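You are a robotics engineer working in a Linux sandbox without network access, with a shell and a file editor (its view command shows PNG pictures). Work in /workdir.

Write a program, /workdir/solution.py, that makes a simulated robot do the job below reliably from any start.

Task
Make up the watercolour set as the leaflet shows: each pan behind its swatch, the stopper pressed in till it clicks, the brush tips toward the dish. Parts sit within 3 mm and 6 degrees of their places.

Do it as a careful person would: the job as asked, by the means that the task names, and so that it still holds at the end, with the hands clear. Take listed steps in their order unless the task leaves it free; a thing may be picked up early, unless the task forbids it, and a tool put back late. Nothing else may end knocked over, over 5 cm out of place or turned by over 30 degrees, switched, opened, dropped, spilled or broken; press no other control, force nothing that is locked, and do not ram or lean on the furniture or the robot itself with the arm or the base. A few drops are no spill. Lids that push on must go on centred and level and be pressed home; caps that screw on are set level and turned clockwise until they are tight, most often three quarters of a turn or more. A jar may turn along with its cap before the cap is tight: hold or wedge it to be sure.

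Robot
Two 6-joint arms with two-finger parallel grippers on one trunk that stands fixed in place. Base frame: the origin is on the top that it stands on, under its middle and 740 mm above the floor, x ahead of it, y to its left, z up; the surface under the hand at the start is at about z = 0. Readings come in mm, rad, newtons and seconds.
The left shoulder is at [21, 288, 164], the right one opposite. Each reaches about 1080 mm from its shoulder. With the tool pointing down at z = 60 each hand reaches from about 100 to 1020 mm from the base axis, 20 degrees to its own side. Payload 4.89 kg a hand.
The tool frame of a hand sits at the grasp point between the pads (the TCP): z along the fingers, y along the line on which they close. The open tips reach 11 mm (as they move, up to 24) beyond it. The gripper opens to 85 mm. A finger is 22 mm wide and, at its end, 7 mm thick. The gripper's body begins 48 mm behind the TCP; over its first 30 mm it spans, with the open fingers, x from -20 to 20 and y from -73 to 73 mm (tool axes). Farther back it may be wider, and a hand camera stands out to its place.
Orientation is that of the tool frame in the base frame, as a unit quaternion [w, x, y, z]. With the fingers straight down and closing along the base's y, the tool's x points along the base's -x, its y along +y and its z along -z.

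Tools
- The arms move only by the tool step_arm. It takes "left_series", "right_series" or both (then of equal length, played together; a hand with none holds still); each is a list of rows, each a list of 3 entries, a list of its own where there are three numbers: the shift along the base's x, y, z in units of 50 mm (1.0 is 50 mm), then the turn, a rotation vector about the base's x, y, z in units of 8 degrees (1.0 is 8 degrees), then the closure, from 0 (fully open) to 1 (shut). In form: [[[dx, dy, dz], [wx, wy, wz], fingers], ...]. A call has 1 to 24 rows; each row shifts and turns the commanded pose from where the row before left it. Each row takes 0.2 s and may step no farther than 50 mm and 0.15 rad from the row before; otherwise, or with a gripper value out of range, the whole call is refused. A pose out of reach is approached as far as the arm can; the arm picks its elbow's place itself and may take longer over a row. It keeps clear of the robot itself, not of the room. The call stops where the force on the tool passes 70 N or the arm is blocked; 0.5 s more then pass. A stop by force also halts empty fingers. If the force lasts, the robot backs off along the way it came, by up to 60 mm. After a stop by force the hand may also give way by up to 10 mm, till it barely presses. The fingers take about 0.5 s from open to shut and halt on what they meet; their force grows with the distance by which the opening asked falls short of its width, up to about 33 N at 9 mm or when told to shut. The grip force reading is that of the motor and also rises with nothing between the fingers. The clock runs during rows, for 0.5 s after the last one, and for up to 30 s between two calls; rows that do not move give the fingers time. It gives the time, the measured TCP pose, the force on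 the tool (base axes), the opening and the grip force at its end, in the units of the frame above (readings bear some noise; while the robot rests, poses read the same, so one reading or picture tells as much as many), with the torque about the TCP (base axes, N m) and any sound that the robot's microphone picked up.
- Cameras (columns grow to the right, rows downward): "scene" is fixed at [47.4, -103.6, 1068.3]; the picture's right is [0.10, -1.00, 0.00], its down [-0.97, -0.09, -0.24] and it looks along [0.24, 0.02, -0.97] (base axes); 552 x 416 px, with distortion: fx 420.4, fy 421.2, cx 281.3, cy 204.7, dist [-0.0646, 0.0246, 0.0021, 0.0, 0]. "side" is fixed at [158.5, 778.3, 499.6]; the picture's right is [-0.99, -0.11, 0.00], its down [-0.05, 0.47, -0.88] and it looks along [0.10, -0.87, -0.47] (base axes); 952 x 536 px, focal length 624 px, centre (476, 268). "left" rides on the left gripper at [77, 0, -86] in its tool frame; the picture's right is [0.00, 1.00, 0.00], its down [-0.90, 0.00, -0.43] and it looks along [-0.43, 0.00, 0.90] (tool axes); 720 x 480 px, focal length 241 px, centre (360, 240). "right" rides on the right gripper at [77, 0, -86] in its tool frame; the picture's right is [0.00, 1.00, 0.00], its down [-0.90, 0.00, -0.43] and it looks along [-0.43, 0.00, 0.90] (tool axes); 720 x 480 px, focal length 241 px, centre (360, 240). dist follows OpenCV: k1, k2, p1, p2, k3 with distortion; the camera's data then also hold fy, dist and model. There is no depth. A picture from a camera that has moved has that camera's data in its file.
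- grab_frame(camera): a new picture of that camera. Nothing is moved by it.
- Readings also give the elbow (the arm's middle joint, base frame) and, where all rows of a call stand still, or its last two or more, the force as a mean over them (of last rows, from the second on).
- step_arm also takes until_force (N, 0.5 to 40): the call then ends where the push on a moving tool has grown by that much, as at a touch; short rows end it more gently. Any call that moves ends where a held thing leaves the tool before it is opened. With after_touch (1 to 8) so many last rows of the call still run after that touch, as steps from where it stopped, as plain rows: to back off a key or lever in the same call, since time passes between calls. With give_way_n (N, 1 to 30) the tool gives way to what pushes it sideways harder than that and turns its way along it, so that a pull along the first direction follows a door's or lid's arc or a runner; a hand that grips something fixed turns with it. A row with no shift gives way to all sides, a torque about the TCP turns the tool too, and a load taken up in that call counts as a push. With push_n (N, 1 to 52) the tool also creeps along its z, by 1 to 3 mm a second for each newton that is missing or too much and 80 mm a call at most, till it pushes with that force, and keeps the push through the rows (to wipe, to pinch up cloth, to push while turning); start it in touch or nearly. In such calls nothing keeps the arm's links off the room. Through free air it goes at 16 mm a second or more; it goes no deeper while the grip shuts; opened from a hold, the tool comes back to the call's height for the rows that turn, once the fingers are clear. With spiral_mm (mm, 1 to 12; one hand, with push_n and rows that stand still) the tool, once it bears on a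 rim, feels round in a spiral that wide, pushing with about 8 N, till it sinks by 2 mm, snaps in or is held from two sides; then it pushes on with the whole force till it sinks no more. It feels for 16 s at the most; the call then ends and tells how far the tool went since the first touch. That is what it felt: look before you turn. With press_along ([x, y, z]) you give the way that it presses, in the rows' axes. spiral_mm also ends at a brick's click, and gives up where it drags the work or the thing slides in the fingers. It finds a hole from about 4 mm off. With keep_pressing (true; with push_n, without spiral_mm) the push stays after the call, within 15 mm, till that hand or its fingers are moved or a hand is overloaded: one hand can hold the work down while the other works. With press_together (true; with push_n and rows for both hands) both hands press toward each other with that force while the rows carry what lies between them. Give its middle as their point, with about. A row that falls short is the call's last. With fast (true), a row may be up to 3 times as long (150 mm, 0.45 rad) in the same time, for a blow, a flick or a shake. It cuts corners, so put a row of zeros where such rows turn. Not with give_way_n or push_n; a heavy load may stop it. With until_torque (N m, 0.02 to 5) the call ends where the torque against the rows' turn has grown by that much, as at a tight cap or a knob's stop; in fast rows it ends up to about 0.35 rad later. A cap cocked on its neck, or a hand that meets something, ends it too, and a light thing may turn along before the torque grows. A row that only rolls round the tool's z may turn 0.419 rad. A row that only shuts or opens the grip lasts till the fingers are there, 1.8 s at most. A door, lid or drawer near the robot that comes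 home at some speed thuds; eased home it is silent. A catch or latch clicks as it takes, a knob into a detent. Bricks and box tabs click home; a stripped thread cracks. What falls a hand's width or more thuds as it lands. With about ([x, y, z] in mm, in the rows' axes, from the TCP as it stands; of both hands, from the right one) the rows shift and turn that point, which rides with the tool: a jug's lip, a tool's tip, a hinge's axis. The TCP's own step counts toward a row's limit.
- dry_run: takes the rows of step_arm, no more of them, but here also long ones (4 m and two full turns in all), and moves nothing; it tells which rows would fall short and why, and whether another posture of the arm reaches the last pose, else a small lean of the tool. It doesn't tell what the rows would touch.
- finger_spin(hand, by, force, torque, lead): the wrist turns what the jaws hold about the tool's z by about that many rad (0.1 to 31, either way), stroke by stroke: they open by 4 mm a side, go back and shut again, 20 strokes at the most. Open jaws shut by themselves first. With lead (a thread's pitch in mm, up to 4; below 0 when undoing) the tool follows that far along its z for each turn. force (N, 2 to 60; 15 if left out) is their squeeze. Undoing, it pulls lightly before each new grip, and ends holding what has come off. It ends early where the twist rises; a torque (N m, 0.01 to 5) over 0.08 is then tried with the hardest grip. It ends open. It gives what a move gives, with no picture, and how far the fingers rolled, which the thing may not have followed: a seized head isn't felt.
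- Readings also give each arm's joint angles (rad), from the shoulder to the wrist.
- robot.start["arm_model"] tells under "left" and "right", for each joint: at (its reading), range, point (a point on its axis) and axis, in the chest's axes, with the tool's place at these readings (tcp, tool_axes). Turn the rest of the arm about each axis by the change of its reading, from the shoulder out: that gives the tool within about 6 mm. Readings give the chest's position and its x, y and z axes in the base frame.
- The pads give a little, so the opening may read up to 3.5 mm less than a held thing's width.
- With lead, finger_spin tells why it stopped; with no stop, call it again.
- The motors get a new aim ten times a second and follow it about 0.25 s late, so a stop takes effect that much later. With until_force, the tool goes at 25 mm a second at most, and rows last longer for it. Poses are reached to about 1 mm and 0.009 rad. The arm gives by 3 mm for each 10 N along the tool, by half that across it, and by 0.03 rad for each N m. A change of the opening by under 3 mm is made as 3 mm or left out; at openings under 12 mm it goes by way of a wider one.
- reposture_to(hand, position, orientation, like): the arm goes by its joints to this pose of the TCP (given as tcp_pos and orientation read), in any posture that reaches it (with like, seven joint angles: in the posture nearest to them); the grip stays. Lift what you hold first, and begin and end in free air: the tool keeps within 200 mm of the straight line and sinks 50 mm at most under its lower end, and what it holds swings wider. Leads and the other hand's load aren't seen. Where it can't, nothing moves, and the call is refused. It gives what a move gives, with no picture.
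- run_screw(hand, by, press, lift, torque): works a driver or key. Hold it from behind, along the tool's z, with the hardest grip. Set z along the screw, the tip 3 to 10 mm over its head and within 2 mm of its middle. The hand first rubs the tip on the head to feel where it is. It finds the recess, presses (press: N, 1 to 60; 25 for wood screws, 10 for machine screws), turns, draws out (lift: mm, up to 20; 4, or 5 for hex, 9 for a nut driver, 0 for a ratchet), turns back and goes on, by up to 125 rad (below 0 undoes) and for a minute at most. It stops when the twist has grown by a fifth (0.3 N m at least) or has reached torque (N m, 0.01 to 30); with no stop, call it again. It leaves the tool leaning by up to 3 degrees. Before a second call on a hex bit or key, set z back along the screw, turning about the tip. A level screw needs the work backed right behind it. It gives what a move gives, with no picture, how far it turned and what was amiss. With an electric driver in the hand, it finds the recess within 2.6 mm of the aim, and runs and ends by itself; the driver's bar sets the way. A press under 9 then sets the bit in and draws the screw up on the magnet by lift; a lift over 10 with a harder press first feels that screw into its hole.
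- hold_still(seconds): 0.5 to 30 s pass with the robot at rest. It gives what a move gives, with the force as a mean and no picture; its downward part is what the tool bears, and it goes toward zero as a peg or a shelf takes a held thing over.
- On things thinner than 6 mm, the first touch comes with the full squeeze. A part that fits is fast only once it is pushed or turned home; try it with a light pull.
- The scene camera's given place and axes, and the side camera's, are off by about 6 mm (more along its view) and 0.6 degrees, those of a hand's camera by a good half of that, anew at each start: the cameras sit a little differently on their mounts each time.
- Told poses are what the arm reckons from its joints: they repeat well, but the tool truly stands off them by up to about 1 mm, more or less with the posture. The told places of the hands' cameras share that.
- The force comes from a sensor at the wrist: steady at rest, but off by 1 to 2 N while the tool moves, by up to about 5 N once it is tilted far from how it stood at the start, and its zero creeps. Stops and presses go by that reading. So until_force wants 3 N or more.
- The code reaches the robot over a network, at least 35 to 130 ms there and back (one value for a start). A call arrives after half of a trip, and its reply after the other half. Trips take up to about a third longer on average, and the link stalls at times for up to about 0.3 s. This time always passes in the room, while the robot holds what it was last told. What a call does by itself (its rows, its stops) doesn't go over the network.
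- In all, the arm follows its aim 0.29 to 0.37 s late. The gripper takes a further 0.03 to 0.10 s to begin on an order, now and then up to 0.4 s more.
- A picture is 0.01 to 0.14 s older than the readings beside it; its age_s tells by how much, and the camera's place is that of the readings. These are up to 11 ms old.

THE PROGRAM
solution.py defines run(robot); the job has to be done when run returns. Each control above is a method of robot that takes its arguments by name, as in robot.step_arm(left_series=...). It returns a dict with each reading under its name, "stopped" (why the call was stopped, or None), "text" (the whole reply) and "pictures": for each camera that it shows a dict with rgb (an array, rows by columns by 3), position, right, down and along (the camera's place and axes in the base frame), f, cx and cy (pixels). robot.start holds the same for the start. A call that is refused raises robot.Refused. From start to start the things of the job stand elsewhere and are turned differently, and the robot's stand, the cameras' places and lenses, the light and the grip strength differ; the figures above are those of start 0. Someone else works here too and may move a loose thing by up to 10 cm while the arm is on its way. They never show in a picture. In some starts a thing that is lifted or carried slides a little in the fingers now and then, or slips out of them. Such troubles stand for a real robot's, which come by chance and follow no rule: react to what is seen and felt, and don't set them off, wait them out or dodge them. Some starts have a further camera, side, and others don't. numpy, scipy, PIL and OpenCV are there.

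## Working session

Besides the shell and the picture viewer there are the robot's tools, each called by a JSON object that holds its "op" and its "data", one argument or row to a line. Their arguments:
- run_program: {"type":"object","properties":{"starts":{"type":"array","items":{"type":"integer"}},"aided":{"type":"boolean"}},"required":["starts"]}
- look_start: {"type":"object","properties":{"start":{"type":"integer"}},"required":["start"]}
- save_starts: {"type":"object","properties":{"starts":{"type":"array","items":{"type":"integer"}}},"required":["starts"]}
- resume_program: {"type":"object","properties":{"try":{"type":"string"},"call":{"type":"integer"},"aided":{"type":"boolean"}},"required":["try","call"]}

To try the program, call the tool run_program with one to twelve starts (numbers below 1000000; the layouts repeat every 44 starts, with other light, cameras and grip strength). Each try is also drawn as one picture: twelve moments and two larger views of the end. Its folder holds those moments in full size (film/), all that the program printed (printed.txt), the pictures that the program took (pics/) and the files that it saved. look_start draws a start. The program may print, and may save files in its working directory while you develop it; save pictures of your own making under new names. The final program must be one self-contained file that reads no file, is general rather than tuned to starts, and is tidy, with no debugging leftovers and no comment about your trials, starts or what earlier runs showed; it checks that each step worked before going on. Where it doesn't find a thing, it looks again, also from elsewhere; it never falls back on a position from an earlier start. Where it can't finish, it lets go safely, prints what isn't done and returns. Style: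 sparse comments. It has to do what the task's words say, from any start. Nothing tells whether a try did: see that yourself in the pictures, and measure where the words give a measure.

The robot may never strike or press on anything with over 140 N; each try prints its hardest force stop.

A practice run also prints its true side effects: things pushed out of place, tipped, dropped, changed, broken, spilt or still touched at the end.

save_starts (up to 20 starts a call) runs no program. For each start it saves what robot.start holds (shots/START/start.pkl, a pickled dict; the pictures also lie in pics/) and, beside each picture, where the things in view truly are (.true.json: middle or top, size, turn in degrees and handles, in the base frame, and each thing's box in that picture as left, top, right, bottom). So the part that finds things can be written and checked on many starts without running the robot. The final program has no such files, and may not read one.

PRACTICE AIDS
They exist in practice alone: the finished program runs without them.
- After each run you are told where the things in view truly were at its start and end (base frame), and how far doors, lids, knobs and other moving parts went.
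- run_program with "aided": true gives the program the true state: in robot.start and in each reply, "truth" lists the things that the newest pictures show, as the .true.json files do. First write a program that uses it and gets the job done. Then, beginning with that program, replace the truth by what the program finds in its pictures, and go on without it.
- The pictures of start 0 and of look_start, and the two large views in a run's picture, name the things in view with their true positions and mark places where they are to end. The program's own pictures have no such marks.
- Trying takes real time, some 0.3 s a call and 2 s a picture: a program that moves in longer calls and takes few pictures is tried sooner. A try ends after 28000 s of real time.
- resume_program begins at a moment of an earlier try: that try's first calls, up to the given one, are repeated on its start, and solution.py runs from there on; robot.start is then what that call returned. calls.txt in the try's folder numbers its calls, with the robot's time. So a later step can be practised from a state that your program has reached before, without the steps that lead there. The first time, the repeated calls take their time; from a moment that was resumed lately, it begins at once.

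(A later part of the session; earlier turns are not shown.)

```bash
cd /workdir && cat src/d_edges.py src/e_find.py
```

```text
BLUE, LIGHT, RED = np.array([(0.1, 0.2, 0.7), (0.35, 0.45, 0.2), (0.5, -0.5, 0.0)])
ANY = np.zeros(3)


def edge_line(a, b, out, rise, step=2.0):
    """Rows of point, direction, outward normal, and the colour mix that rises outward."""
    a, b = np.array(a, float), np.array(b, float)
    n = max(2, int(norm(b - a) / step) + 1)
    return np.c_[np.linspace(a, b, n), np.tile(np.r_[unit(b - a), out, rise], (n, 1))]


def edge_box(x, y, z, w, h, rise, step=2.0, trim=2.0):
    rows = []
    for s in (1, -1):
        ex, ey = x + s * w / 2, y + s * h / 2
        rows.append(edge_line((ex, y - h / 2 + trim, z), (ex, y + h / 2 - trim, z), (s, 0, 0), rise, step))
        rows.append(edge_line((x - w / 2 + trim, ey, z), (x + w / 2 - trim, ey, z), (0, s, 0), rise, step))
    return np.concatenate(rows)


def edge_circle(x, y, z, r, rise, n=48):
    a = np.arange(n) * 2 * PI / n
    out = np.c_[np.cos(a), np.sin(a), np.zeros(n)]
    return np.c_[[x, y, z] + r * out, np.cross(UP, out), out, np.tile(rise, (n, 1))]


def edge_silhouette(view, pose, solid):
    """The outline of a convex solid as this view sees it."""
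    eye = pose.inv()(view.C)
    hull = solid[cv2.convexHull(view.project(pose(solid)).astype(np.float32), returnPoints=False).ravel()]
    rows = []
    for a, b in zip(hull, np.roll(hull, -1, 0)):
        out = unit(np.cross(b - a, a - eye))
        n = max(1, round(norm(b - a) / 2.5))
        points = a + (np.arange(n)[:, None] + 0.5) / n * (b - a)
        rows.append(np.c_[points, np.tile(np.r_[unit(b - a), out * np.sign(out @ (a - solid.mean(0))), ANY], (n, 1))])
    return np.concatenate(rows)


def cylinder(r, z0, z1):
    return np.concatenate([edge_circle(0, 0, z, r, ANY, 40)[:, :3] for z in (z0, z1)])


def tray_outline():
    return edge_box(0, 0, TRAY_TOP, *TRAY_SIZE[:2], (-1, 0, 0), 6, 5)


def tray_edges():
    rows = [tray_outline()]
    for x, y in WELLS:
        rows.append(edge_box(x, y, TRAY_TOP, 21.1, 32.2, (0.6, 0.4, 0), 5, 4))
        rows.append(edge_box(x + 0.1, y + SWATCH_OFFSET, TRAY_TOP + 0.4, 19.0, 8.2, BLUE, 3, 2.5))
    rows += [edge_box(x, y, TRAY_TOP, 15.0, 62.9, (0.6, 0.4, 0), 4, 3) for x, y in SLOTS]
    rows.append(edge_circle(*POT_RECESS, TRAY_TOP, 20.7, (0.6, 0.4, 0), 32))
    rows.append(edge_circle(*DISH_RECESS, TRAY_TOP, 24.7, (0.6, 0.4, 0), 32))
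    return np.concatenate(rows)


@dataclass
class Matches:
    view: View
    points: np.ndarray
    pixels: np.ndarray
    normals: np.ndarray
    sought: int

    def linearise(self, pose):
        """Misses in pixels, their slope by the points' places in the camera's frame, and those places."""
        q = self.view.local(pose(self.points))
        miss = ((q[:, :2] / q[:, 2:] * self.view.f + self.view.c - self.pixels) * self.normals).sum(1)
        g = self.normals * self.view.f / q[:, 2:]
        return miss, np.c_[g, -(g * q[:, :2]).sum(1) / q[:, 2]], q

    def agreeing(self, pose):
        """How many points lie on their edges, allowing for the glare that widens bright things."""
        miss = self.linearise(pose)[0]
        return max(int((np.abs(miss - glare) < 0.9).sum()) for glare in (-0.4, 0, 0.4))


def hue_first(step):
    """The colour mix that shows up a step between two colours, with its hue counting for more than a shadow."""
    level = step.mean(1, keepdims=True)
    return (level + 8 * (step - level)) / np.maximum(np.hypot(2.4 * level, 4 * norm(step - level)[:, None]), 1e-6)


def match_edges(view, edges, pose, reach, least=0.05):
    """Looks for each edge point across its edge, up to reach pixels from where the pose puts it."""
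    P = pose(edges[:, :3])
    seen = view.sees(P)
    edges, P = edges[seen], P[seen]
    uv = view.project(P)
    if not len(P):
        return Matches(view, P, uv, uv, 0)
    along = unit(view.project(P + 0.1 * edges[:, 3:6] @ pose.R.T) - uv)
    across = along[:, ::-1] * [-1, 1]
    outward = ((view.project(P + 0.1 * edges[:, 6:9] @ pose.R.T) - uv) * across).sum(1)
    across *= np.where(outward < 0, -1, 1)[:, None]
    s = np.arange(-reach - 1, reach + 1.01, 0.5)
    line = uv[:, None] + s[None, :, None] * across[:, None]
    profile = sum(view.sample(line + k * along[:, None]) for k in (-1.2, 0, 1.2)) / 3
    step = profile[:, -3:].mean(1) - profile[:, :3].mean(1)
    mix = np.where(edges[:, 9:].any(1, keepdims=True), edges[:, 9:], hue_first(step))
    profile = (profile * mix[:, None]).sum(2)
    slope = profile[:, 2:] - profile[:, :-2]
    a, b, c = slope[:, :-2], slope[:, 1:-1], slope[:, 2:]
    s = s[2:-2]
    strength = np.where((b >= a) & (b >= c), b, -1)
    i = (strength * (1 - 0.5 * (s / reach) ** 2)).argmax(1)
    a, b, c, strength = (m[np.arange(len(i)), i] for m in (a, b, c, strength))
    offset = s[i] + 0.25 * (a - c) / np.minimum(a - 2 * b + c, -1e-6)
    ok = strength > least
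    return Matches(view, edges[ok, :3], (uv + offset[:, None] * across)[ok], across[ok], len(edges))


def robust(miss, scale):
    return 1 / (1 + (miss / scale) ** 2) ** 2


@dataclass
class Fit:
    pose: Pose
    support: float
    count: int


def fit_pose(views, edges_of, start, leeway, reaches, axes=np.eye(3), pivot=(0, 0, 0), least=0.05):
    """Refines a pose on edges. leeway: how far it may well be off, in shifts and turns on the given axes."""
    pose, prior = start, np.diag(1 / np.asarray(leeway, float) ** 2)
    for reach in reaches:
        matches = [match_edges(v, edges_of(v, pose), pose, reach, least) for v in views]
        for scale in (reach, max(0.8, reach / 2), max(0.8, reach / 4)):
            centre = pose(pivot)
            away = np.r_[(centre - start(pivot)) @ axes, rotvec(pose.R @ start.R.T) @ axes]
            H, b = prior.copy(), prior @ away
            for m in matches:
                miss, g, _ = m.linearise(pose)
                g = g @ m.view.camera.R.T
                J = np.c_[g @ axes, np.cross(pose(m.points) - centre, g) @ axes]
                w = robust(miss, scale) / max(0.7, scale / 2) ** 2
                H += J.T @ (J * w[:, None])
                b += J.T @ (w * miss)
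            step = -np.linalg.solve(H, b)
            turn = rot(axes @ step[3:])
            pose = Pose(centre + axes @ step[:3] + turn @ (pose.p - centre), turn @ pose.R)
    count = sum(m.agreeing(pose) for m in matches)
    sought = sum(m.sought for m in matches)
    return Fit(pose, count / max(sought, 1), count)


def calibrate(views, tray, mounts):
    """Finds how each camera truly sits on its hand, along with the tray's pose, from views of the tray."""
    outline, edges = tray_outline(), tray_edges()
    mounts = {h: m.copy() for h, m in mounts.items()}
    prior = np.r_[np.full(3, 1e-6), np.tile(1 / np.array([4, 4, 4, 0.007, 0.007, 0.007]) ** 2, 2)]
    for turn, reach in enumerate((14, 10, 6, 4, 3, 2, 2)):
        matches = [match_edges(v, outline if turn < 3 else edges, tray, reach) for v in views]
        for scale in (reach, max(1, reach / 2), max(1, reach / 4)):
            H, b = np.diag(prior), prior * np.r_[0, 0, 0, mounts['left'], mounts['right']]
            for m in matches:
                miss, g, q = m.linearise(tray)
                world = g @ m.view.camera.R.T
                J = np.zeros((len(miss), 15))
                J[:, :3] = np.c_[world[:, :2], np.cross(tray(m.points) - tray.p, world)[:, 2]]
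                k = 3 + 6 * HANDS.index(m.view.hand)
                J[:, k:k + 6] = -np.c_[g, np.cross(q, g)]
                w = robust(miss, scale) / 9
                H += J.T @ (J * w[:, None])
                b += J.T @ (w * miss)
            step = -np.linalg.solve(H, b)
            tray = flat(tray.p[0] + step[0], tray.p[1] + step[1], 0, tray.yaw + step[2])
            mounts = {h: mounts[h] + step[3 + 6 * i:9 + 6 * i] for i, h in enumerate(HANDS)}
            for v in views:
                v.set_mount(mounts[v.hand])
    return tray, mounts


def mean_colour(views, points):
    total, weight = np.zeros(3), 1e-12
    for v in views:
        w = v.sees(points) * (200 / norm(points - v.C)) ** 6
        total, weight = total + w @ np.log(v.sample(v.project(points))), weight + w.sum()
    return total / weight


def colour_gap(a, b):
    """How unlike two paints are; brightness counts for less than hue, and dark channels for less than bright ones."""
    d = 2 * (np.logaddexp(a, 0) - np.logaddexp(b, 0))
    level = d.mean(-1, keepdims=True)
    return np.hypot(norm(d - level), 0.35 * level[..., 0])


def swatch_colours(views, tray):
    return np.array([mean_colour(views, tray(corners((x - 5, x, x + 5), y + SWATCH_OFFSET + np.array([-1, 1]),
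                                                     (TRAY_TOP,)))) for x, y in WELLS])


def find_tray(views):
    top = TopView(views, (0, -480, 720, 480), TRAY_TOP, 5)
    wood = top.like(0.16, -0.32, 0.09)
    w, h, _ = TRAY_SIZE
    score, yaw = top.sweep(lambda box: 2 * box(0, 0, 0, w, h) - 1.5 * box(0, 0, 0, w + 40, h + 40), [wood],
                           np.radians(np.arange(0, 180, 4)))
    for _, x, y, yaw in top.peaks(score, yaw, 0.25, 100, 1):
        bare = corners(range(50, 125, 8), (-78, -4, 4, 78), (0,))
        both = [flat(x, y, 0, yaw), flat(x, y, 0, yaw + PI)]
        swatches = np.array([(u, v + SWATCH_OFFSET, 0) for u, v in WELLS])
        return max(both, key=lambda t: top.at(wood, t(bare)).mean() - top.at(wood, t(swatches)).mean())
    return None


def find_leaflet(views):
    """The pose of the middle of the leaflet's lower edge, with x pointing behind it."""
    top = TopView(views, (250, -520, 720, 520), 4, 3)
    paper, w = top.like(0, -0.02, 0.06) * (top.light > 0.1), LEAFLET_WIDTH

    def score(box):
        ends = np.maximum(*[box(0, 8, s * (w / 2 + 20), 9, 20) for s in (1, -1)])
        return box(0, 8, 0, 9, w) - box(0, -10, 0, 9, w) - 0.3 * ends

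    for _, x, y, yaw in top.peaks(*top.sweep(score, [paper], np.radians(np.arange(-40, 41, 1.5))), 0.3, 100, 1):
        run = np.array([1 / math.tan(LEAFLET_SLOPE), 0, 1])
        left, right = np.array([0, w / 2, 6]), np.array([0, -w / 2, 6])
        edges = np.r_[edge_line(left, right, (-1, 0, 0), -BLUE, 8),
                      edge_line(left, left + 150 * run, (0, 1, 0), -BLUE, 8),
                      edge_line(right, right + 150 * run, (0, -1, 0), -BLUE, 8)]
        return fit_pose(views, lambda v, p: edges, flat(x, y, 0, yaw), ON_TABLE * 5, (14, 8, 4)).pose
    return None


def find_bounds(views):
    """How far the table top is seen to go, ahead and to the right."""
    top = TopView(views, (100, -760, 860, 400), 0, 4)
    table = top.table > 0.4
    rows = np.nonzero(table[:, :100].mean(1) > 0.3)[0]
    right = top.origin[1] + top.res * rows.min() if len(rows) else RIGHT_WALL
    columns = np.nonzero(table[int((right + 20 - top.origin[1]) / top.res):].mean(0) > 0.12)[0]
    return top.origin[0] + top.res * columns.max() if len(columns) else FAR_WALL, right


def style(leans, along=0.0, up=0.0):
    return [(math.radians(lean), np.array([along, 0, up])) for lean in leans]


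class Kind:
    """What a sort of part looks like and how it is held.

    period: the turn after which it looks the same (0 if round). seen_at, res, least: the height, grain and least
    score of the top view in which it is sought. grip: where the finger tips go. turns: the ways round to grip it.
    styles: batches of the tool's lean and the grip's offset, in the order in which they are tried. sway: how far
    it is likely to swing in the grip. entry: how deep it goes into its place. needs: what it rests on there.
    """
    period, turns, entry, sway = 0, np.arange(24) * PI / 12, 6.0, 0.003
    paint, needs, leeway, frame = np.zeros((1, 3)), None, ANYHOW, flat(0, 0)
    styles = [style([0, -12, 12]), style([-24, 22]), style([0, -12], up=3.8), style([-36]), style([-48])]

    def __init__(self):
        self.upright = self
        rolls = {0: (0,), PI: (0, PI / 2), 2 * PI: ()}[self.period]
        self.fallen = [Fallen(self, PI / 2, roll) for roll in rolls] + [Fallen(self, PI, roll) for roll in rolls[:1]]

    def tint(self, top):
        return np.clip((top.white - 0.2) / 0.25, 0, 1)

    def spot(self, views, window, z, count):
        top = TopView(views, window, z + self.seen_at, self.res)
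        return [flat(x, y, z, yaw) for _, x, y, yaw in top.peaks(*self.score(top), self.least, 14, count)]

    def fit(self, views, pose, colour, leeway=ON_TABLE, reaches=(4, 3, 2), axes=np.eye(3)):
        return fit_pose(views, lambda v, p: self.edges(v, p, colour), pose, leeway, reaches, axes, self.grip)

    def shows_top(self, views, pose, colour):
        """Above 0 where the views bear out that the part's top is where a pose has it, below 0 where they deny it."""
        top = pose(self.size[2] * UP)
        facing = [v for v in views if v.sees(top[None])[0] and unit(v.C - top) @ pose.R[:, 2] > 0.2]
        return self.fit(facing, pose, colour, ANYHOW / 10, (2, 2)).support - 0.7 if facing else 0.0

    def width(self, turn):
        return self.size[int(abs(math.cos(turn)) > 0.5)]

    def hold(self, turn, lean, offset):
        """The tool's pose in the part's frame."""
        R, (x, _, z) = pointing_down(turn, lean), self.grip + offset
        low = z + 11 * abs(math.sin(lean))
        middle = min((low + self.size[2]) / 2, low + 8)
        ahead = (middle - low) / math.cos(lean) - tip_reach(self.width(turn))
        return Pose([x, 0, middle] + R[:, 2] * ahead, R)

    def ways_round(self, pose):
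        turns = {0: np.arange(12) * PI / 6, PI: (0, PI), 2 * PI: (0,)}[self.period]
        return [pose @ flat(0, 0, 0, turn) for turn in turns]

    def landings(self, goal, turn, lean):
        """The poses in which a grip may set the part down at a goal."""
        return self.ways_round(goal)

    def hull(self):
        x, y, z = self.size / 2
        return corners((-x, x), (-y, y), (0, 2 * z)) if self.period else cylinder(x, 0, 2 * z)

    def spheres(self):
        x, y, z = self.size / 2
        if not self.period:
            return np.c_[cylinder(x - 3, 3, 2 * z - 3)[::4], np.full(20, 3)]
        points = corners(*[np.linspace(3 - h, h - 3, 2 + int(h / 10)) for h in (x, y)], (3, 2 * z - 3))
        return np.c_[points, np.full(len(points), 3)]


class Fallen(Kind):
    """A part upside down, or on its side with its top toward x. It is righted by quarter turns of the hand."""
    res, least = 1.5, 0.35
    styles = [style([-50, 40, -56, 34]), style([0, -12, 12]), style([-24, 22, 0], up=4)]

    def __init__(self, upright, pitch, roll):
        R = rot([0, pitch, 0]) @ rz(roll)
        self.upright, self.size = upright, np.abs(R @ upright.size)
        self.grip, self.seen_at = self.size[2] / 2 * UP, self.size[2] - 0.15 * self.size[2] * (not upright.period)
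        self.frame = Pose(self.grip - R[:, 2] * upright.size[2] / 2, R)
        self.period = upright.period if pitch == PI else 2 * PI
        self.turns = upright.turns if pitch == PI else (0, PI, PI / 2, -PI / 2)

    def hull(self):
        return self.frame(self.upright.hull())

    def spheres(self):
        return carry(self.frame, self.upright.spheres())

    def edges(self, view, pose, colour):
        hull = self.hull()
        top = hull[hull[:, 2] > hull[:, 2].max() - 0.01]
        return np.concatenate([edge_silhouette(view, pose, solid) for solid in (hull, top) if len(solid) > 3])

    def score(self, top):
        w, h, _ = self.size * (1 if self.period else 0.9)

        def patch(box):
            around = [box(0, s * (w / 2 + 5), 0, 4, h) for s in (1, -1)]
            around += [box(0, 0, s * (h / 2 + 5), w, 4) for s in (1, -1)]
            return box(0, 0, 0, w - 2, h - 2) - np.mean(around, 0)

        return top.sweep(patch, [self.upright.tint(top)], np.radians(np.arange(0, 180, 10)))

    def hold(self, turn, lean, offset):
        R, slant = pointing_down(turn, lean), 0.95 if abs(lean) > 0.5 else abs(lean)
        room = min(self.size[2], self.width(turn + PI / 2)) if abs(lean) > 0.5 else self.size[2]
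        depth = min(6, (room / 2 - 2 - 11 * math.sin(slant)) / math.cos(slant)) - offset[2]
        return Pose(self.grip + R[:, 2] * (depth - tip_reach(self.width(turn))), R)

    def landings(self, goal, turn, lean):
        """A steep lean is for tipping the part toward upright. Its top never lands facing the robot's trunk."""
        R = np.eye(3)
        if abs(lean) > 0.5:
            R = rot(rz(turn)[:, 1] * math.copysign(PI / 2, lean))
            if (R @ self.frame.R)[2, 2] < self.frame.R[2, 2] + 0.5:
                return []
        tipped = Pose(-R @ self.grip * (1, 1, 0) - (self.hull() @ R[2]).min() * UP, R)
        poses = [goal @ flat(0, 0, 0, yaw) @ tipped for yaw in np.arange(8) * PI / 4]
        return [pose for pose in poses if (pose @ self.frame).R[0, 2] > -0.3]


class Pan(Kind):
    size, period = np.array([20, 31, 15.0]), PI
    grip, turns = (0, 0, 6.8), (0, PI, PI / 2, -PI / 2)
    seen_at, res, least = 15, 1.0, 0.15
    paint = corners((-4, 0, 4), (-9, -3, 3, 9), (15,))

    def edges(self, view, pose, colour):
        mix = np.maximum(2 - np.exp(colour), 0.05)
        return edge_box(0, 0, 15.3, 16.4, 27.4, mix / mix.sum(), 1.5)

    def score(self, top):
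        def rim(box):
            sides = [box(0, 9.1 * s, 0, 1, 25) - np.maximum(box(0, 5.5 * s, 0, 1, 21), box(0, 13 * s, 0, 1, 25))
                     for s in (1, -1)]
            sides += [box(0, 0, 14.6 * s, 15, 1) - np.maximum(box(0, 0, 11 * s, 11, 1), box(0, 0, 18.5 * s, 15, 1))
                      for s in (1, -1)]
            sides = np.minimum(sides, 0.4)
            return sides.mean(0) + sides.min(0)

        return top.sweep(rim, [top.white], np.radians(np.arange(0, 180, 7.5)))


class Rest(Kind):
    size, period = np.array([14, 62, 24.0]), PI
    grip, turns, sway = (0, 0, 7.8), (PI / 2, -PI / 2, 0, PI), 0.03
    seen_at, res, least = 22, 1.5, 0.15

    def edges(self, view, pose, colour):
        flats = [(-30, -24.5, 24), (-18.5, -11.5, 18), (-5.5, 5.5, 24), (11.5, 18.5, 18), (24.5, 30, 24)]
        rows = [edge_line((7 * s, a, z), (7 * s, b, z), (s, 0, 0), -BLUE, 1.5) for a, b, z in flats for s in (1, -1)]
        return np.concatenate(rows + [edge_line((-5, 31 * s, 24), (5, 31 * s, 24), (0, s, 0), -BLUE, 1.2)
                                      for s in (1, -1)])

    def score(self, top):
        def bar(box):
            inside = np.minimum.reduce([box(0, 0, y, 9, 17) for y in (-20, 0, 20)])
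            around = [box(0, 13 * s, 0, 4, 56) for s in (1, -1)] + [box(0, 0, 37 * s, 10, 4) for s in (1, -1)]
            return inside - 0.5 * np.mean(around, 0) - 0.5 * np.max(around, 0)

        return top.sweep(bar, [np.clip(top.white, -0.15, 0.6)], np.radians(np.arange(0, 180, 6)))

    @staticmethod
    def notches(views, pose):
        """Above 0 where the notches show as bands of light and dark, below 0 where the rest is plain there."""
        bands, y = [], np.linspace(-27, 27, 37)
        for v in views:
            x, _, z = unit(pose.inv()(v.C) - 24 * UP)
            line = pose(corners((0,), y, (24,)) if z > abs(x) else corners((7 * np.sign(x),), y, (21.5,)))
            seen = v.sees(line)
            if seen.sum() > 18 and max(z, abs(x)) > 0.3:
                light = np.log(v.sample(v.project(line[seen]))).mean(1)
                bands.append(np.std(light - np.polyval(np.polyfit(y[seen], light, 2), y[seen])))
        return np.mean(bands) - 0.035 if bands else 0.0

    def fit(self, views, *args, **options):
        fit = super().fit(views, *args, **options)
        fit.support *= self.notches(views, fit.pose) >= 0
        return fit

    def shows_top(self, views, pose, colour):
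        return self.notches(views, pose) if pose.tilt > 1 else super().shows_top(views, pose, colour)


class Dish(Kind):
    size, grip = np.array([48, 48, 18.0]), (0, 0, 7.5)
    seen_at, res, least = 18, 1.0, 0.15

    def edges(self, view, pose, colour):
        return np.r_[edge_circle(0, 0, 18, 24, -BLUE, 60), edge_circle(0, 0, 18, 21, LIGHT, 40)]

    def score(self, top):
        white = np.clip(top.white, -0.15, 0.6)
        neutral = top.ring(top.like(0, 0, 0.06), 0, 22)
        return (top.ring(white, 21, 24) - top.ring(white, 26, 30)) * neutral, None


class Pot(Kind):
    size, grip = np.array([40, 40, 42.0]), (0, 0, 18.0)
    seen_at, res, least = 42, 1.0, 0.2

    def edges(self, view, pose, colour):
        return np.r_[edge_circle(0, 0, 42, 20, -BLUE), edge_circle(0, 0, 42, 17, LIGHT)]

    def tint(self, top):
        return top.like(-0.27, 0.14, 0.13)

    def score(self, top):
        rim = top.ring(top.light, 17, 20) - top.ring(top.light, 11, 15.5)
        return top.ring(self.tint(top), 0, 20) * (0.4 + np.clip(rim, 0, 1)), None


class Stopper(Kind):
    size, grip, entry = np.array([40, 40, 20.0]), (0, 0, 8.5), PLUG
    seen_at, res, least, needs = 20, 1.5, 0.4, Pot
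    head = np.r_[cylinder(20.5, 8, 19), cylinder(19.5, 19, 20)]

    def edges(self, view, pose, colour):
        return edge_silhouette(view, pose, self.head)

    def hull(self):
        return np.r_[cylinder(15, 0, 8), cylinder(20.7, 8, 20)]

    def tint(self, top):
        return top.like(0.2, -0.17, 0.09)

    def score(self, top):
        brown = self.tint(top)
        return top.ring(brown, 0, 19) - top.ring(brown, 23, 31), None


class Brush(Kind):
    size, period = np.array([154, 12, 12.0]), 2 * PI
    grip, turns, sway = (-22, 0, -4.0), (0, PI), 0.03
    styles = [style([0, -12, 12]), style([-24, 22]), style([0, -12], up=5.5), style([-36])]
    styles += [style([0, -12, 22, -24], along, 5.5) for along in (11, -11, 52, 30, -30, -46, 62)]
    seen_at, res, least, needs, leeway = 9, 1.5, 0.45, Rest, ANYHOW * (1, 1, 1, 0.001, 1, 1)
    handle = np.r_[cylinder(6, -75.5, 27.5), cylinder(4.5, -77, -76)][:, [2, 0, 1]] + [0, 0, 6]

    def edges(self, view, pose, colour):
        rows = edge_silhouette(view, pose, self.handle)
        arcs = [edge_circle(0, 0, x, 6.6, -RED, 28) for x in (27.5, 45)]
        for arc, s in zip(arcs, (-1, 1)):
            arc[:, 6:9] = 0, 0, s
            arc[:, :9] = arc[:, [2, 0, 1, 5, 3, 4, 8, 6, 7]]
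        arcs = np.concatenate(arcs)
        arcs = arcs[unit(arcs[:, 1:3]) @ unit((pose.inv()(view.C) - [0, 0, 6])[1:]) > 0.4]
        arcs[:, 2] += 6
        return np.r_[rows[rows[:, 0] < 24], arcs]

    def score(self, top):
        def stick(box):
            flanks = np.maximum(box(0, -25, 13, 90, 4), box(0, -25, -13, 90, 4))
            return 0.5 * (box(0, -25, 0, 100, 7) - flanks + box(1, 36, 0, 15, 7))

        return top.sweep(stick, [top.like(0.05, -0.43, 0.1), np.clip(top.red - 0.4, 0, 0.8) / 0.8],
                         np.radians(np.arange(0, 360, 5)))


KINDS = PAN, REST, DISH, POT, STOPPER, BRUSH = Pan(), Rest(), Dish(), Pot(), Stopper(), Brush()
```

```bash
cd /workdir && cat src/f_room.py src/g_arm.py
```

```text
CRUISE = 52.0
# Room to keep where it can be had: toward the two walls, the mast, the other arm, the shoulder, the leaflet, things.
COMFORT = np.array([14, 14, 22, 28, 33, 6, 0])
# What a route keeps, best first: room to spare, room while crossing past the leaflet and over things, and room to the
# joints' limits. No plan counts on the last, so that an arm that ends up a little off its plan still gets away.
STANDARDS = [(COMFORT, (0, 8), JOINT_MARGIN), (0, (0, 0), JOINT_MARGIN), (-3, (-3, -3), -0.02)]
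# Room that is left to other people's things: the middle's x, how far it is to the left of the tray, and the size.
NEIGHBOURS = [(400, 840, (800, 600, 40)), (640, 940, (400, 600, 280))]


def block(pose, size, round_=False):
    """An upright obstacle as x, y, yaw, half sizes, corner radius and top."""
    halves = (0, 0, size[0] / 2) if round_ else (size[0] / 2, size[1] / 2, 0)
    return (*pose.p[:2], pose.yaw, *halves, pose.p[2] + size[2])


def block_gaps(spheres, blocks):
    x, y, yaw, hx, hy, radius, top = np.asarray(blocks, float).T
    dx, dy, c, s = spheres[:, :1] - x, spheres[:, 1:2] - y, np.cos(yaw), np.sin(yaw)
    side = np.hypot(np.maximum(np.abs(c * dx + s * dy) - hx, 0), np.maximum(np.abs(c * dy - s * dx) - hy, 0))
    return np.hypot(np.maximum(side - radius, 0), np.maximum(spheres[:, 2:3] - top, 0)) - spheres[:, 3:]


@dataclass(eq=False)
class Part:
    name: str
    kind: Kind
    place: Pose
    colour: np.ndarray = None
    pose: Pose = None
    placed: bool = False
    doubted: bool = True

    @property
    def fallen(self):
        return self.kind is not self.kind.upright

    def block(self):
        solid = self.solid()
        pose = flat(*solid.mean(0)[:2], solid[:, 2].min(), self.pose.yaw)
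        return block(pose, np.ptp(pose.inv()(solid), axis=0), not self.kind.period)

    def solid(self):
        return self.pose(self.kind.hull())

    def sits_right(self, pose, tray):
        off = (tray @ self.place).inv() @ pose
        turn = abs(wrap(off.yaw, self.kind.period)) if self.kind.period else 0
        return not self.fallen and norm(off.p[:2]) < 1.9 and abs(off.p[2]) < 2.5 and max(turn, off.tilt) < 0.07

    def come_to_rest(self, pose):
        """Notes how the part lies on the table once it has been let go in a pose."""
        upright = self.kind.upright
        lies = [(kind, way @ kind.frame.inv()) for kind in (upright, *upright.fallen)
                for way in upright.ways_round(pose @ self.kind.frame)]
        self.kind, pose = min(lies, key=lambda lie: round(lie[1].tilt, 2))
        self.pose = flat(*pose(self.kind.size[2] / 2 * UP)[:2], 0, pose.yaw)


class Room:
    """What is known of the table and the things on it."""

    def __init__(self):
        self.far, self.right = FAR_WALL, RIGHT_WALL
        self.tray = self.leaflet = None
        self.stand, self.tray_doubted = [], False
        colours = 'yellow orange red pink purple blue teal green beige brown grey black'.split()
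        self.parts = [Part(f'{c} pan', PAN, flat(*xy, FLOOR)) for c, xy in zip(colours, WELLS)]
        self.parts += [Part('pot', POT, flat(*POT_RECESS, FLOOR)), Part('dish', DISH, flat(*DISH_RECESS, FLOOR)),
                       Part('stopper', STOPPER, flat(*POT_RECESS, FLOOR + POT.size[2] - PLUG))]
        self.parts += [Part(f'{n} rest', REST, flat(*xy, FLOOR)) for n, xy in zip(('left', 'right'), SLOTS)]
        self.parts += [Part(f'{n} brush', BRUSH, flat(*xy, NOTCH_FLOOR)) for n, xy in zip(('back', 'front'), NOTCHES)]

    def set_tray(self, tray):
        self.tray = flat(*tray.p[:2], 0, tray.yaw)
        for part in self.parts:
            if part.placed:
                part.pose = self.tray @ part.place

    def supports(self, part):
        return [p for p in self.parts if type(p.kind.upright) is part.kind.upright.needs]

    def colour_miss(self, part, colour):
        """Above 1 where a paint is too unlike a pan's, or much more like another pan's."""
        if part.colour is None:
            return 0.0
        gaps = colour_gap(colour, np.array([p.colour for p in self.parts if p.colour is not None]))
        return 3 * (2 * colour_gap(colour, part.colour) - gaps.min())

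    def has_colour(self, part, view, pose):
        return part.fallen or self.colour_miss(part, mean_colour([view], pose(PAN.paint))) < 1

    def blocks(self, but=()):
        blocks = [block(flat(0, 0), (4000, 4000, 0))] + self.stand
        if self.tray is not None:
            blocks.append(block(self.tray, TRAY_SIZE))
            blocks += [block(flat(x, self.tray.p[1] + y), size) for x, y, size in NEIGHBOURS]
        return np.array(blocks + [p.block() for p in self.parts if p.pose is not None and p not in but])

    def on_tray(self, point, margin=0):
        return (np.abs(self.tray.inv()(point)[:2]) < np.array(TRAY_SIZE[:2]) / 2 + margin).all()

    def could_lie(self, kind, pose, others):
        """Whether a pose is neither sunk into the table, the tray or other parts, nor up in the air."""
        spheres = carry(pose, kind.spheres())
        low = (spheres[:, 2] - spheres[:, 3]).min()
        if any((block_gaps(spheres, [part.block()]) < -2.9).mean() > 0.2 for part in others):
            return False
        if self.on_tray(pose.p, -10):
            return low > FLOOR - 4
        leans_on_something = block_gaps(spheres, self.blocks([p for p in self.parts if p.doubted])[1:]).min() < 3
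        return low > -3 and (low < 3 and pose.tilt < 0.1 or kind is BRUSH or leans_on_something)

    def free_spots(self, part, count):
        """Places on the bare table where a part can wait with room all round it, the best first."""
        spots = corners(range(140, 500, 20), range(-400, 401, 20), (0,))
        spheres = np.c_[spots, np.full(len(spots), max(part.kind.size) / 2)]
        clear = np.minimum(block_gaps(spheres, self.blocks([part])[1:]).min(1), self.leaflet_gaps(spheres) - 50)
        bases = cdist(spots[:, :2], [(21, 288), (21, -288), (0, 0)]) - (290, 290, 170)
        score = np.minimum(clear, 45) + 0.3 * np.minimum(bases.min(1), 0) - 0.02 * norm(spots - self.tray.p)
        chosen = []
        for i in np.argsort(-score):
            if clear[i] > 18 and len(chosen) < count and all(norm(spots[i] - p.p) > 70 for p in chosen):
                chosen.append(Pose(spots[i], self.tray.R))
        return chosen

    def add_stand(self, brush):
        self.stand += [block(brush.at_height(0) @ flat(x, 0), size)
                       for x, size in ((-20, (98, 46, 8)), (-53, (13, 46, 26)), (9, (13, 46, 26)))]

    def leaflet_gaps(self, spheres):
        """Before the leaflet is found, all the table's far part counts as leaflet."""
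        leaflet, width = (flat(360, 0), 2000) if self.leaflet is None else (self.leaflet, LEAFLET_WIDTH)
        x, y, z = leaflet.inv()(spheres[:, :3]).T
        face = np.maximum((z - 6) * math.cos(LEAFLET_SLOPE) - x * math.sin(LEAFLET_SLOPE), -x)
        outside = np.maximum([face, np.abs(y) - width / 2, z - LEAFLET_HEIGHT], 0)
        return np.hypot(np.maximum(outside[0], outside[2]), outside[1]) - spheres[:, 3]


class Space:
    """The free room of one arm, at one or several openings of its fingers, with the other arm standing still."""

    def __init__(self, room, arm, others, openings, but=(), load=np.zeros((0, 4))):
        self.room, self.arm, self.others, self.blocks = room, arm, others, room.blocks(but)
        self.hand = np.concatenate([*map(hand_spheres, np.unique(openings)), load])

    def spare(self, q, pose, things=8.0):
        """The room to spare, beyond a margin, toward each sort of obstacle."""
        links, hand = self.arm.chain.links(q), carry(pose, self.hand)
        moving, tip, forearm = np.r_[links[5:], hand], np.r_[links[Chain.WRIST], hand], links[Chain.FOREARM]
        x, y, _, r = moving.T
        gaps = ((y - r).min() - self.room.right, self.room.far - (x + r).max(),
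                gap(moving, MAST), gap(moving, self.others), gap(tip, links[Chain.SHOULDER]),
                self.room.leaflet_gaps(np.r_[forearm, hand]).min(),
                block_gaps(np.r_[forearm + (0, 0, 0, 22), hand], self.blocks).min())
        return np.subtract(gaps, (8, 8, 4, 12, 12, things + 2, things))

    def fits(self, pose, things=8.0):
        q = self.arm.chain.inverse(pose)
        return -99.0 if q is None else self.spare(q, pose, things).min()

    def leg(self, a, b, least):
        """Poses from a to b, each a pair of joint angles and pose, by even joint motion at an even height."""
        (qa, pa), (qb, pb) = a, b
        n = max(1, math.ceil(max(norm(pb.p - pa.p) / 22, np.abs(qb - qa).max() / 0.07)))
        straight = norm(pb.p - pa.p) < 130 and norm(rotvec(pb.R @ pa.R.T)) < 0.02
        poses = [None] * n
        for i in sorted(range(n), key=lambda i: (i + 1) % 5):
            t = (i + 1) / n
            q, p = qa + t * (qb - qa), pa.p + t * (pb.p - pa.p)
            poses[i] = Pose(p, pb.R) if straight or t == 1 else self.arm.chain.forward(q)[0].at_height(p[2])
            if (self.spare(q, poses[i]) < least).any():
                return None
        return poses[(n - 1) % 2::2]

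    def shaft(self, end, floor, least, margin):
        """The stops straight above and below an end of a route, from the cruising height up, as far as it is free."""
        pose, stops = end[1], []
        first = max(pose.p[2], floor)
        for heights in ([*np.arange(pose.p[2] + 20, first, 20), *(first + np.r_[0, 12, 30, 55, 85:400:45])],
                        np.arange(pose.p[2] - 45, floor, -45)):
            for z in heights:
                q = end[0] if z == pose.p[2] else self.arm.chain.inverse(pose.at_height(z), margin)
                if q is None or (self.spare(q, pose.at_height(z)) < least).any():
                    break
                if z >= floor:
                    stops.append((abs(z - pose.p[2]), (q, pose.at_height(z))))
        return stops

    def crossings(self, shafts, floor):
        """The stops of ways between two shafts: first the direct ones, shortest first, then some with a detour."""
        chain, rng = self.arm.chain, np.random.default_rng(0)
        pairs = sorted(itertools.product(*shafts), key=lambda pair: np.sort([stop[0] for stop in pair]) @ (1, 2))
        pairs = [(a, b) for (_, a), (_, b) in pairs]
        yield from pairs
        for k in range(120 if pairs else 0):
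            a, b = pairs[rng.integers(len(pairs))]
            q = (a[0] + b[0]) / 2
            middle = chain.forward(q)[0].shifted((100 + k) * rng.uniform(-1, 1, 3))
            detour = chain.inverse(middle.at_height(max(floor, middle.p[2])))
            if detour is not None:
                detour[5] = q[5]
                yield a, (detour, chain.forward(detour)[0]), b

    def routes(self, start, goal, q=None, planning=True, each=3):
        """Lists of legs that lead from start to goal: up as far as needed, across, and down."""
        chain = self.arm.chain
        floor = CRUISE + max((self.hand[:, 3] - self.hand[:, :3] @ pose.R[2]).max() for pose in (start, goal))
        for wanted, crossing, margin in STANDARDS[:-1] if planning else STANDARDS:
            ends = [(chain.inverse(start, margin) if q is None else q, start), (chain.inverse(goal, margin), goal)]
            if any(end[0] is None for end in ends) or self.spare(*ends[1], 0).min() < -1:
                continue
            least, found = np.minimum(np.minimum(self.spare(*ends[0]), self.spare(*ends[1])) - 2, wanted), 0
            across = np.r_[least[:-2], np.maximum(least[-2:], crossing)]
            for stops in self.crossings([self.shaft(end, floor, least, margin) for end in ends], floor):
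                legs = [self.leg(a, b, across) for a, b in zip(stops, stops[1:])]
                if None not in legs:
                    rise = [[stops[0][1]]] if norm(stops[0][1].p - start.p) > 0.1 else []
                    yield rise + legs + ([[goal]] if norm(stops[-1][1].p - goal.p) > 0.1 else [])
                    found += 1
                    if found == each:
                        break
FULL_OPENING, PAD_GIVE = 85.2, 2.5


class Trouble(Exception):
    """A step did not come out as planned."""


class Lost(Trouble):
    """A thing was sought everywhere and not found."""


class Knocked(Exception):
    """An arm keeps running into something, so that going on would do harm."""


class Arm:
    """One arm: its readings, the pose that it was last told, and its camera."""

    def __init__(self, robot, hand):
        start = robot.start
        self.robot, self.hand, self.side = robot, hand, 1 if hand == 'left' else -1
        self.chain = Chain(start['arm_model'][hand], start['chest position'], start['chest axes'])
        self.mount, self.gain, self.deeper = np.zeros(6), None, 0.0
        self.parked, self.clicked, self.knocks = None, False, 0
        self.read(start)
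        self.aim, self.asked = self.pose, min(self.opening, FULL_OPENING)
        self.parks = [self.chain.point[0] * (1, 1, 0) + (r * math.cos(a), -self.side * r * math.sin(a), z)
                      for a, r, z in ((0.32, 390, 430), (1.66, 385, 620), (-0.8, 400, 430))]
        self.parks = [Pose(p, pointing_down(-self.side * a)) for p, a in zip(self.parks, (0, 1.3, -1.1))]

    def read(self, reply):
        w, x, y, z = reply[self.hand + '_orientation']
        self.pose = Pose(reply[self.hand + '_tcp_pos'], Rotation.from_quat([x, y, z, w]).as_matrix())
        self.q = np.array(reply[self.hand + '_joint angles'])[self.chain.keep]
        self.opening, self.clock = reply[self.hand + '_opening'], reply['t']
        self.clicked |= any(word in str(reply.get('heard')) for word in ('snap', 'click'))

    def body(self, pose=None):
        q = self.q if pose is None else self.chain.inverse(pose)
        return np.r_[self.chain.links(q), carry(pose or self.pose, hand_spheres(FULL_OPENING))]

    def openings_to(self, opening):
        """The openings that the fingers pass through on their way to one; the tips reach farther as they shut."""
        return np.linspace(self.opening, self.opening if opening is None else opening, 3)

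    def row(self, shift, turn):
        closure = float(np.clip(1 - self.asked / FULL_OPENING, 0, 1))
        return [(shift / 50).tolist(), (np.degrees(turn) / 8).tolist(), closure]

    def rows(self, poses, step, hold):
        rows = []
        for a, b in zip((self.aim, *poses), poses):
            shift, turn = b.p - a.p, rotvec(b.R @ a.R.T)
            n = max(1, math.ceil(max(norm(shift) / step, norm(turn) / 0.148)))
            rows += [self.row(shift / n, turn / n)] * n
        return rows + [self.row(np.zeros(3), np.zeros(3))] * hold

    def can_follow(self, legs):
        """Asks the robot whether the arm would get through these legs without falling short."""
        every = next(k for k in itertools.count(1) if sum(math.ceil(len(leg) / k) for leg in legs) <= 24)
        poses = [self.aim] + [pose for leg in legs for pose in leg[(len(leg) - 1) % every::every]]
        rows = [self.row(b.p - a.p, rotvec(b.R @ a.R.T)) for a, b in zip(poses, poses[1:])]
        try:
            reply = self.robot.dry_run(**{self.hand + '_series': rows})
        except self.robot.Refused:
            return False
        dbg(*(['dry', reply['text'][:110]] if 'short' in reply['text'] else []))
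        return not any('fall short' in key for key in reply)

    def move(self, *poses, opening=None, step=49, hold=0, **options):
        """Runs through the poses and returns why it stopped, if it did."""
        self.asked = self.asked if opening is None else opening
        self.parked = None
        rows = self.rows(poses, step, hold)
        for i in range(0, len(rows), 24):
            try:
                reply = self.robot.step_arm(**{self.hand + '_series': rows[i:i + 24]}, **options)
            except self.robot.Refused as refusal:
                raise Trouble(f'a move was refused: {refusal}') from refusal
            self.read(reply)
            why = reply['stopped'] or next((key for key in reply if 'out of reach' in key), None)
            if why:
                self.aim = self.pose
                return why
        if poses:
            self.aim = poses[-1].shifted(0.3 * (self.pose.p - poses[-1].p))
        return None

    def reach(self, *poses, **options):
        """A move that has to arrive."""
        stopped = self.move(*poses, **options)
        if stopped:
            self.knocks += 'limit' in stopped or ('blocked' in stopped and 'near' not in stopped)
            raise Knocked(stopped) if self.knocks > 1 else Trouble(stopped)

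    def rise_over_leaflet(self):
        if self.pose.p[2] < LEAFLET_HEIGHT + 70:
            self.reach(self.pose.at_height(LEAFLET_HEIGHT + 70), step=30)

    def settle(self, pose, within, tries=3):
        """Goes to a pose close by and takes out what the joints leave over."""
        self.reach(pose, step=15)
        for _ in range(tries - 1):
            miss = pose.p - self.pose.p
            if norm(miss * (1, 1, 0.4)) < within:
                break
            self.reach(Pose(self.aim.p + 0.6 * miss, pose.R))

    def picture(self, links, leaflet):
        picture = self.robot.grab_frame(camera=self.hand)['pictures'][self.hand]
        view = View(picture, self.hand, self.mount, self.opening + PAD_GIVE * (self.asked == 0), links, self.gain,
                    leaflet)
        self.gain = view.gain
        return view

    def correct_mount(self, rise):
        """Where a near picture shows the tray too high, the camera sits farther along its view than was thought."""
        self.mount = self.mount + [0, 0, 0.6 * np.clip(rise, -1, 1), 0, 0, 0]


def camera_pose(at, yaw, lean):
    """The tool pose that puts the hand's camera at a point."""
    R = pointing_down(yaw, lean)
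    return Pose(at - R @ CAMERA_AT, R)


def heading(tool):
    return math.atan2(-tool.R[0, 1], tool.R[1, 1])


def backed_off(tool, distance):
    return tool.shifted(-distance * tool.R[:, 2])
```

```bash
cd /workdir && cat src/h_eyes.py
```

```text
# Camera places for the left hand, as x, y, z, yaw and lean in degrees; the right hand's are mirrored.
SURVEY = [(290, 300, 310, 0, -25), (290, 290, 300, 0, 5), (290, 60, 300, 0, 5), (250, 20, 300, 0, -25),
          (300, -70, 230, 60, -8), (300, 70, 230, -80, -8)]
TABLE = (-40, -620, 680, 560)


def window_round(point, reach):
    return point[0] - reach, point[1] - reach, point[0] + reach, point[1] + reach


def in_window(pose, window):
    return ((pose.p[:2] > window[:2]) & (pose.p[:2] < window[2:])).all()


def nearest_views(views, point, count=4):
    point = np.asarray(point, float)
    return sorted((v for v in views if v.sees(point[None])[0]), key=lambda v: norm(v.C - point))[:count]


class Body:
    """Both arms in the room: moving about and looking."""

    def __init__(self, robot):
        self.arms = [Arm(robot, hand) for hand in HANDS]
        self.active, self.room = self.arms[0], Room()

    def other(self, arm):
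        return self.arms[arm is self.arms[0]]

    def travel(self, arm, goal, opening=None, step=49, **carried):
        space = Space(self.room, arm, self.other(arm).body(), arm.openings_to(opening), **carried)
        legs = next(filter(arm.can_follow, space.routes(arm.pose, goal, arm.q, planning=False)), None)
        if legs is None:
            raise Trouble(f'there is no free way for the {arm.hand} hand')
        for i, leg in enumerate(legs):
            arm.reach(*leg, step=step, opening=opening if i or len(legs) == 1 else None, hold=i == len(legs) - 1)

    def park(self, arm, park=0):
        """Takes an arm to one of its waiting places; the other arm makes way where it has to."""
        other = self.other(arm)
        for way in (None, *range(len(other.parks))):
            with suppress(Trouble):
                if arm.parked != park:
                    if way is not None and other.parked != way:
                        self.travel(other, other.parks[way])
                        other.parked = way
                    self.travel(arm, arm.parks[park])
                    arm.parked = park
                return
        raise Trouble(f'the {arm.hand} arm cannot get out of the way')

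    def use(self, arm, park=0):
        self.park(self.other(arm), park)
        self.active = arm

    def usable_parks(self, arm):
        """The places where the other arm can wait, its present one first, each with the room it takes."""
        other = self.other(arm)
        space = Space(self.room, other, arm.body()[:5], FULL_OPENING)
        order = sorted(range(len(other.parks)), key=lambda k: k != other.parked)
        return [(k, other.body(other.parks[k])) for k in order if space.fits(other.parks[k]) > 0]

    def look(self, arm):
        links = np.r_[arm.chain.links(arm.q)[:Chain.WRIST.start], self.other(arm).body(), MAST]
        return arm.picture(links, self.room.leaflet)

    def look_round(self):
        views = []
        for arm in (self.active, self.other(self.active)):
            self.use(arm)
            for x, y, z, yaw, lean in SURVEY:
                pose = camera_pose((x, y * arm.side, z), math.radians(yaw * arm.side), math.radians(lean))
                try:
                    self.travel(arm, pose, FULL_OPENING)
                    views.append(self.look(arm))
                except Trouble as trouble:
                    print(f'One view left out: {trouble}')
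        return views

    def look_at(self, point, distance, earlier=()):
        """A picture of a point from where it is in plain sight, and not from the side of the earlier views."""
        options = []
        for arm in self.arms:
            park, others = self.usable_parks(arm)[0]
            space = Space(self.room, arm, others, FULL_OPENING)
            for yaw, lean in itertools.product(np.arange(12) * PI / 6, np.radians([-22, -5, 12])):
                sight = rz(yaw) @ [math.sin(CAMERA_TILT + lean), 0, -math.cos(CAMERA_TILT + lean)]
                pose = camera_pose(point - distance * sight, yaw, lean)
                q = arm.chain.inverse(pose)
                if q is None or (space.spare(q, pose) < COMFORT / 2).any():
                    continue
                line = np.c_[point - np.linspace(25, distance, 12)[:, None] * sight, np.full(12, 15)]
                if min(gap(line, np.r_[others, MAST, arm.chain.links(q)[:Chain.WRIST.start]]),
                       self.room.leaflet_gaps(line).min() + 10) < 0:
                    continue
                alike = max((unit(point - v.C) @ sight for v in earlier), default=0)
                cost = np.abs(q - arm.q).max() + 2 * (arm is not self.active) + lean
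                options.append((cost + 12 * max(alike - 0.8, 0) + 20 * (alike > 0.95), arm, park, pose))
        for _, arm, park, pose in sorted(options, key=lambda o: o[0])[:6]:
            try:
                self.use(arm, park)
                self.travel(arm, pose, FULL_OPENING)
                return [self.look(arm)]
            except Trouble:
                continue
        return []

    def locate_tray(self):
        """Looks round for the tray. Gives the views, and the cameras' true mounts as these show them."""
        views = []
        for _ in range(2):
            views += self.look_round()
            tray = find_tray(views)
            if tray is not None:
                tray, mounts = calibrate(views, tray, {arm.hand: arm.mount for arm in self.arms})
                self.room.set_tray(tray)
                self.room.tray_doubted = False
                return views, mounts
        raise Lost('the tray was not found')

    def survey(self):
        """Finds the tray, the cameras' true mounts, the leaflet, the walls and the parts."""
        room = self.room
        views, mounts = self.locate_tray()
        for arm in self.arms:
            arm.mount = mounts[arm.hand]
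        room.leaflet = find_leaflet(views)
        for view in views:
            view.leaflet = room.leaflet
            view.set_mount(view.mount)
        room.far, room.right = find_bounds(views)
        for part, colour in zip(room.parts, swatch_colours(views, room.tray)):
            part.colour = colour
        self.take_stock(views, TABLE, 0.5, laid_out=True)
        for part in room.parts:
            if part.kind is BRUSH and part.pose is not None and part.pose.p[2] > 0:
                room.add_stand(part.pose)

    def see_tray(self, view, near, solids=()):
        """The tray as this very picture shows it, round a point and apart from what stands in front."""
        room = self.room
        view = view.without([p.solid() for p in room.parts if p.placed] + list(solids))
        edges = tray_edges()
        edges = edges[norm(room.tray(edges[:, :3]) - near) < 170]
        for reaches in ((4, 2, 2), (10, 6, 3, 2), (20, 12, 6, 3, 2)):
            fit = fit_pose([view], lambda v, p: edges, room.tray, (3, 3, 1, 0.004, 0.004, 0.02), reaches,
                           pivot=room.tray.inv()(near))
            if fit.support > 0.7:
                break
        dbg('  tray', fit.support, fit.count, fit.pose.p - room.tray.p, np.degrees(fit.pose.yaw - room.tray.yaw))
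        if fit.support < 0.62:
            room.tray_doubted = True
            raise Trouble('the tray is not where it was')
        room.set_tray(fit.pose)
        return fit.pose

    def guesses(self, kind, views, window, laid_out):
        """Rough poses for loose things of one kind. As first laid out, they stand on the table or the brush stand."""
        room = self.room
        levels = [0.0, STAND_FLOOR] if kind is BRUSH else [0.0]
        poses = [room.tray @ p.place for p in room.parts if p.kind.upright is kind and not p.placed and not laid_out]
        wider = window + np.array([-1, -1, 1, 1]) * (max(kind.size) / 2 + 12)
        for z in levels if laid_out else (0.0, 9.0, TRAY_TOP, 28.0):
            for pose in kind.spot(views, wider, z, 30 if kind is PAN else 8):
                on_leaflet = room.leaflet is not None and room.leaflet_gaps(np.r_[pose.p[:2], 0, 0][None])[0] < 3
                if not on_leaflet and not (room.on_tray(pose.p) and (laid_out or z == 0)):
                    poses.append(pose)
        return [pose for pose in poses if in_window(pose, window)]

    def sightings(self, kind, views, window, laid_out, known):
        """Things of one kind other than the known ones, each as its quality, pose and colour."""
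        room, found, distinct = self.room, [], []
        levels = np.array([0.0, TRAY_TOP] + [p.place.p[2] for p in room.parts if p.kind.upright is kind])
        for pose in self.guesses(kind, views, window, laid_out):
            near = nearest_views(views, pose(kind.seen_at * UP))
            colour, fits = mean_colour(near, pose(kind.paint)), []
            if not laid_out and len(near) > 1:
                fit = kind.fit(near, pose, colour, kind.leeway, (5, 4, 3, 2), pose.R)
                level = levels[np.abs(levels - fit.pose.p[2]).argmin()]
                if fit.pose.tilt < 0.07 and abs(fit.pose.p[2] - level) < 2.5:
                    pose = flat(*fit.pose.p[:2], level, fit.pose.yaw)
                else:
                    fits.append((fit, 0.08))
            if pose.p[2] in levels:
                fits.append((kind.fit(near, pose, colour), 0))
            least = 0.66 if room.on_tray(pose.p) else 0.5
            found += [(fit.support - doubt, fit.pose, colour) for fit, doubt in fits
                      if fit.support - doubt > least and fit.count > 20 and room.could_lie(kind, fit.pose, known)]
        for sighting in sorted(found, key=lambda s: -s[0]):
            if all(norm(sighting[1].p[:2] - s[1].p[:2]) > 14 for s in distinct):
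                distinct.append(sighting)
        return distinct

    def take_stock(self, views, window, least=0.75, laid_out=False):
        """Brings the places of the loose parts in a window up to date, from sightings of some least quality."""
        for kind in KINDS:
            alike = [p for p in self.room.parts if p.kind.upright is kind]
            wanted = [p for p in alike if not p.placed and (p.doubted or in_window(p.pose, window))]
            if not wanted:
                continue
            found = self.sightings(kind, views, window, laid_out, [p for p in alike if p not in wanted])
            found = [sighting for sighting in found if sighting[0] > least]
            cost = np.full((len(wanted), len(found) + len(wanted)), 1.0)
            for (i, part), (j, (quality, pose, colour)) in itertools.product(enumerate(wanted), enumerate(found)):
                cost[i, j] = 0.5 * (1 - quality) + self.room.colour_miss(part, colour)
                if part.pose is not None:
                    cost[i, j] += 0.05 * min(norm(pose.p - part.pose.p) / 50, 1) - 0.1
            for i, j in zip(*linear_sum_assignment(cost)):
                part = wanted[i]
                if j < len(found):
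                    part.kind, part.pose, part.doubted = kind, found[j][1], False
                    if laid_out and kind is PAN:
                        part.colour = 0.4 * part.colour + 0.6 * found[j][2]
                    dbg('stock', part.name, part.pose.p, np.degrees(part.pose.yaw), np.degrees(part.pose.tilt), found[j][0], cost[i, j])
                elif not part.doubted:
                    part.doubted = len(nearest_views(views, part.pose(kind.size[2] * UP))) > 1

    def find_fallen(self, part, views, window):
        """Takes a part to be the best sighting of its sort on its side or upside down, if there is one."""
        upright = part.kind.upright
        known = [p for p in self.room.parts if p is not part and p.pose is not None and not p.doubted]
        found = [(quality, kind, pose) for kind in upright.fallen
                 for quality, pose, colour in self.sightings(kind, views, window, False, known)
                 if quality > 0.7 and upright.shows_top(views, pose, colour) <= 0]
        if found:
            _, kind, pose = max(found, key=lambda sighting: sighting[0])
            ways = (pose, pose @ flat(0, 0, 0, PI))
            part.pose = max(ways, key=lambda way: upright.shows_top(views, way @ kind.frame, part.colour))
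            part.kind, part.doubted = kind, False
            dbg('fallen', part.name, kind.size, part.pose.p, np.degrees(part.pose.yaw), np.degrees(part.pose.tilt), _, np.array([upright.shows_top(views, way @ kind.frame, part.colour) for way in ways]))

    def is_seen(self, part, views, window):
        self.take_stock(views, window)
        if part.doubted and len(views) > 2:
            self.find_fallen(part, views, window)
        return not part.doubted

    def search(self, part):
        """Looks for a part round the place where it was last, then all over the table."""
        views = []
        if part.pose is not None:
            point = np.r_[part.pose.p[:2], 10]
            for distance in (220, 220, 290):
                views += self.look_at(point, distance, views)
                if len(views) > 1 and self.is_seen(part, views, window_round(point, 150)):
                    return
        views += self.look_round()
        if self.is_seen(part, views, TABLE):
            return
        for x, y in itertools.product((370, 220, 520, 70), (-420, -250, -85, 85, 250, 420)):
            point = np.array([x, y, 10.0])
            more = self.look_at(point, 240)
            views += more
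            if more and self.is_seen(part, nearest_views(views, point, 3), window_round(point, 130)):
                return
        self.take_stock(views, TABLE, 0.55)
        if part.doubted:
            raise Lost(f'the {part.name} was not found')
```

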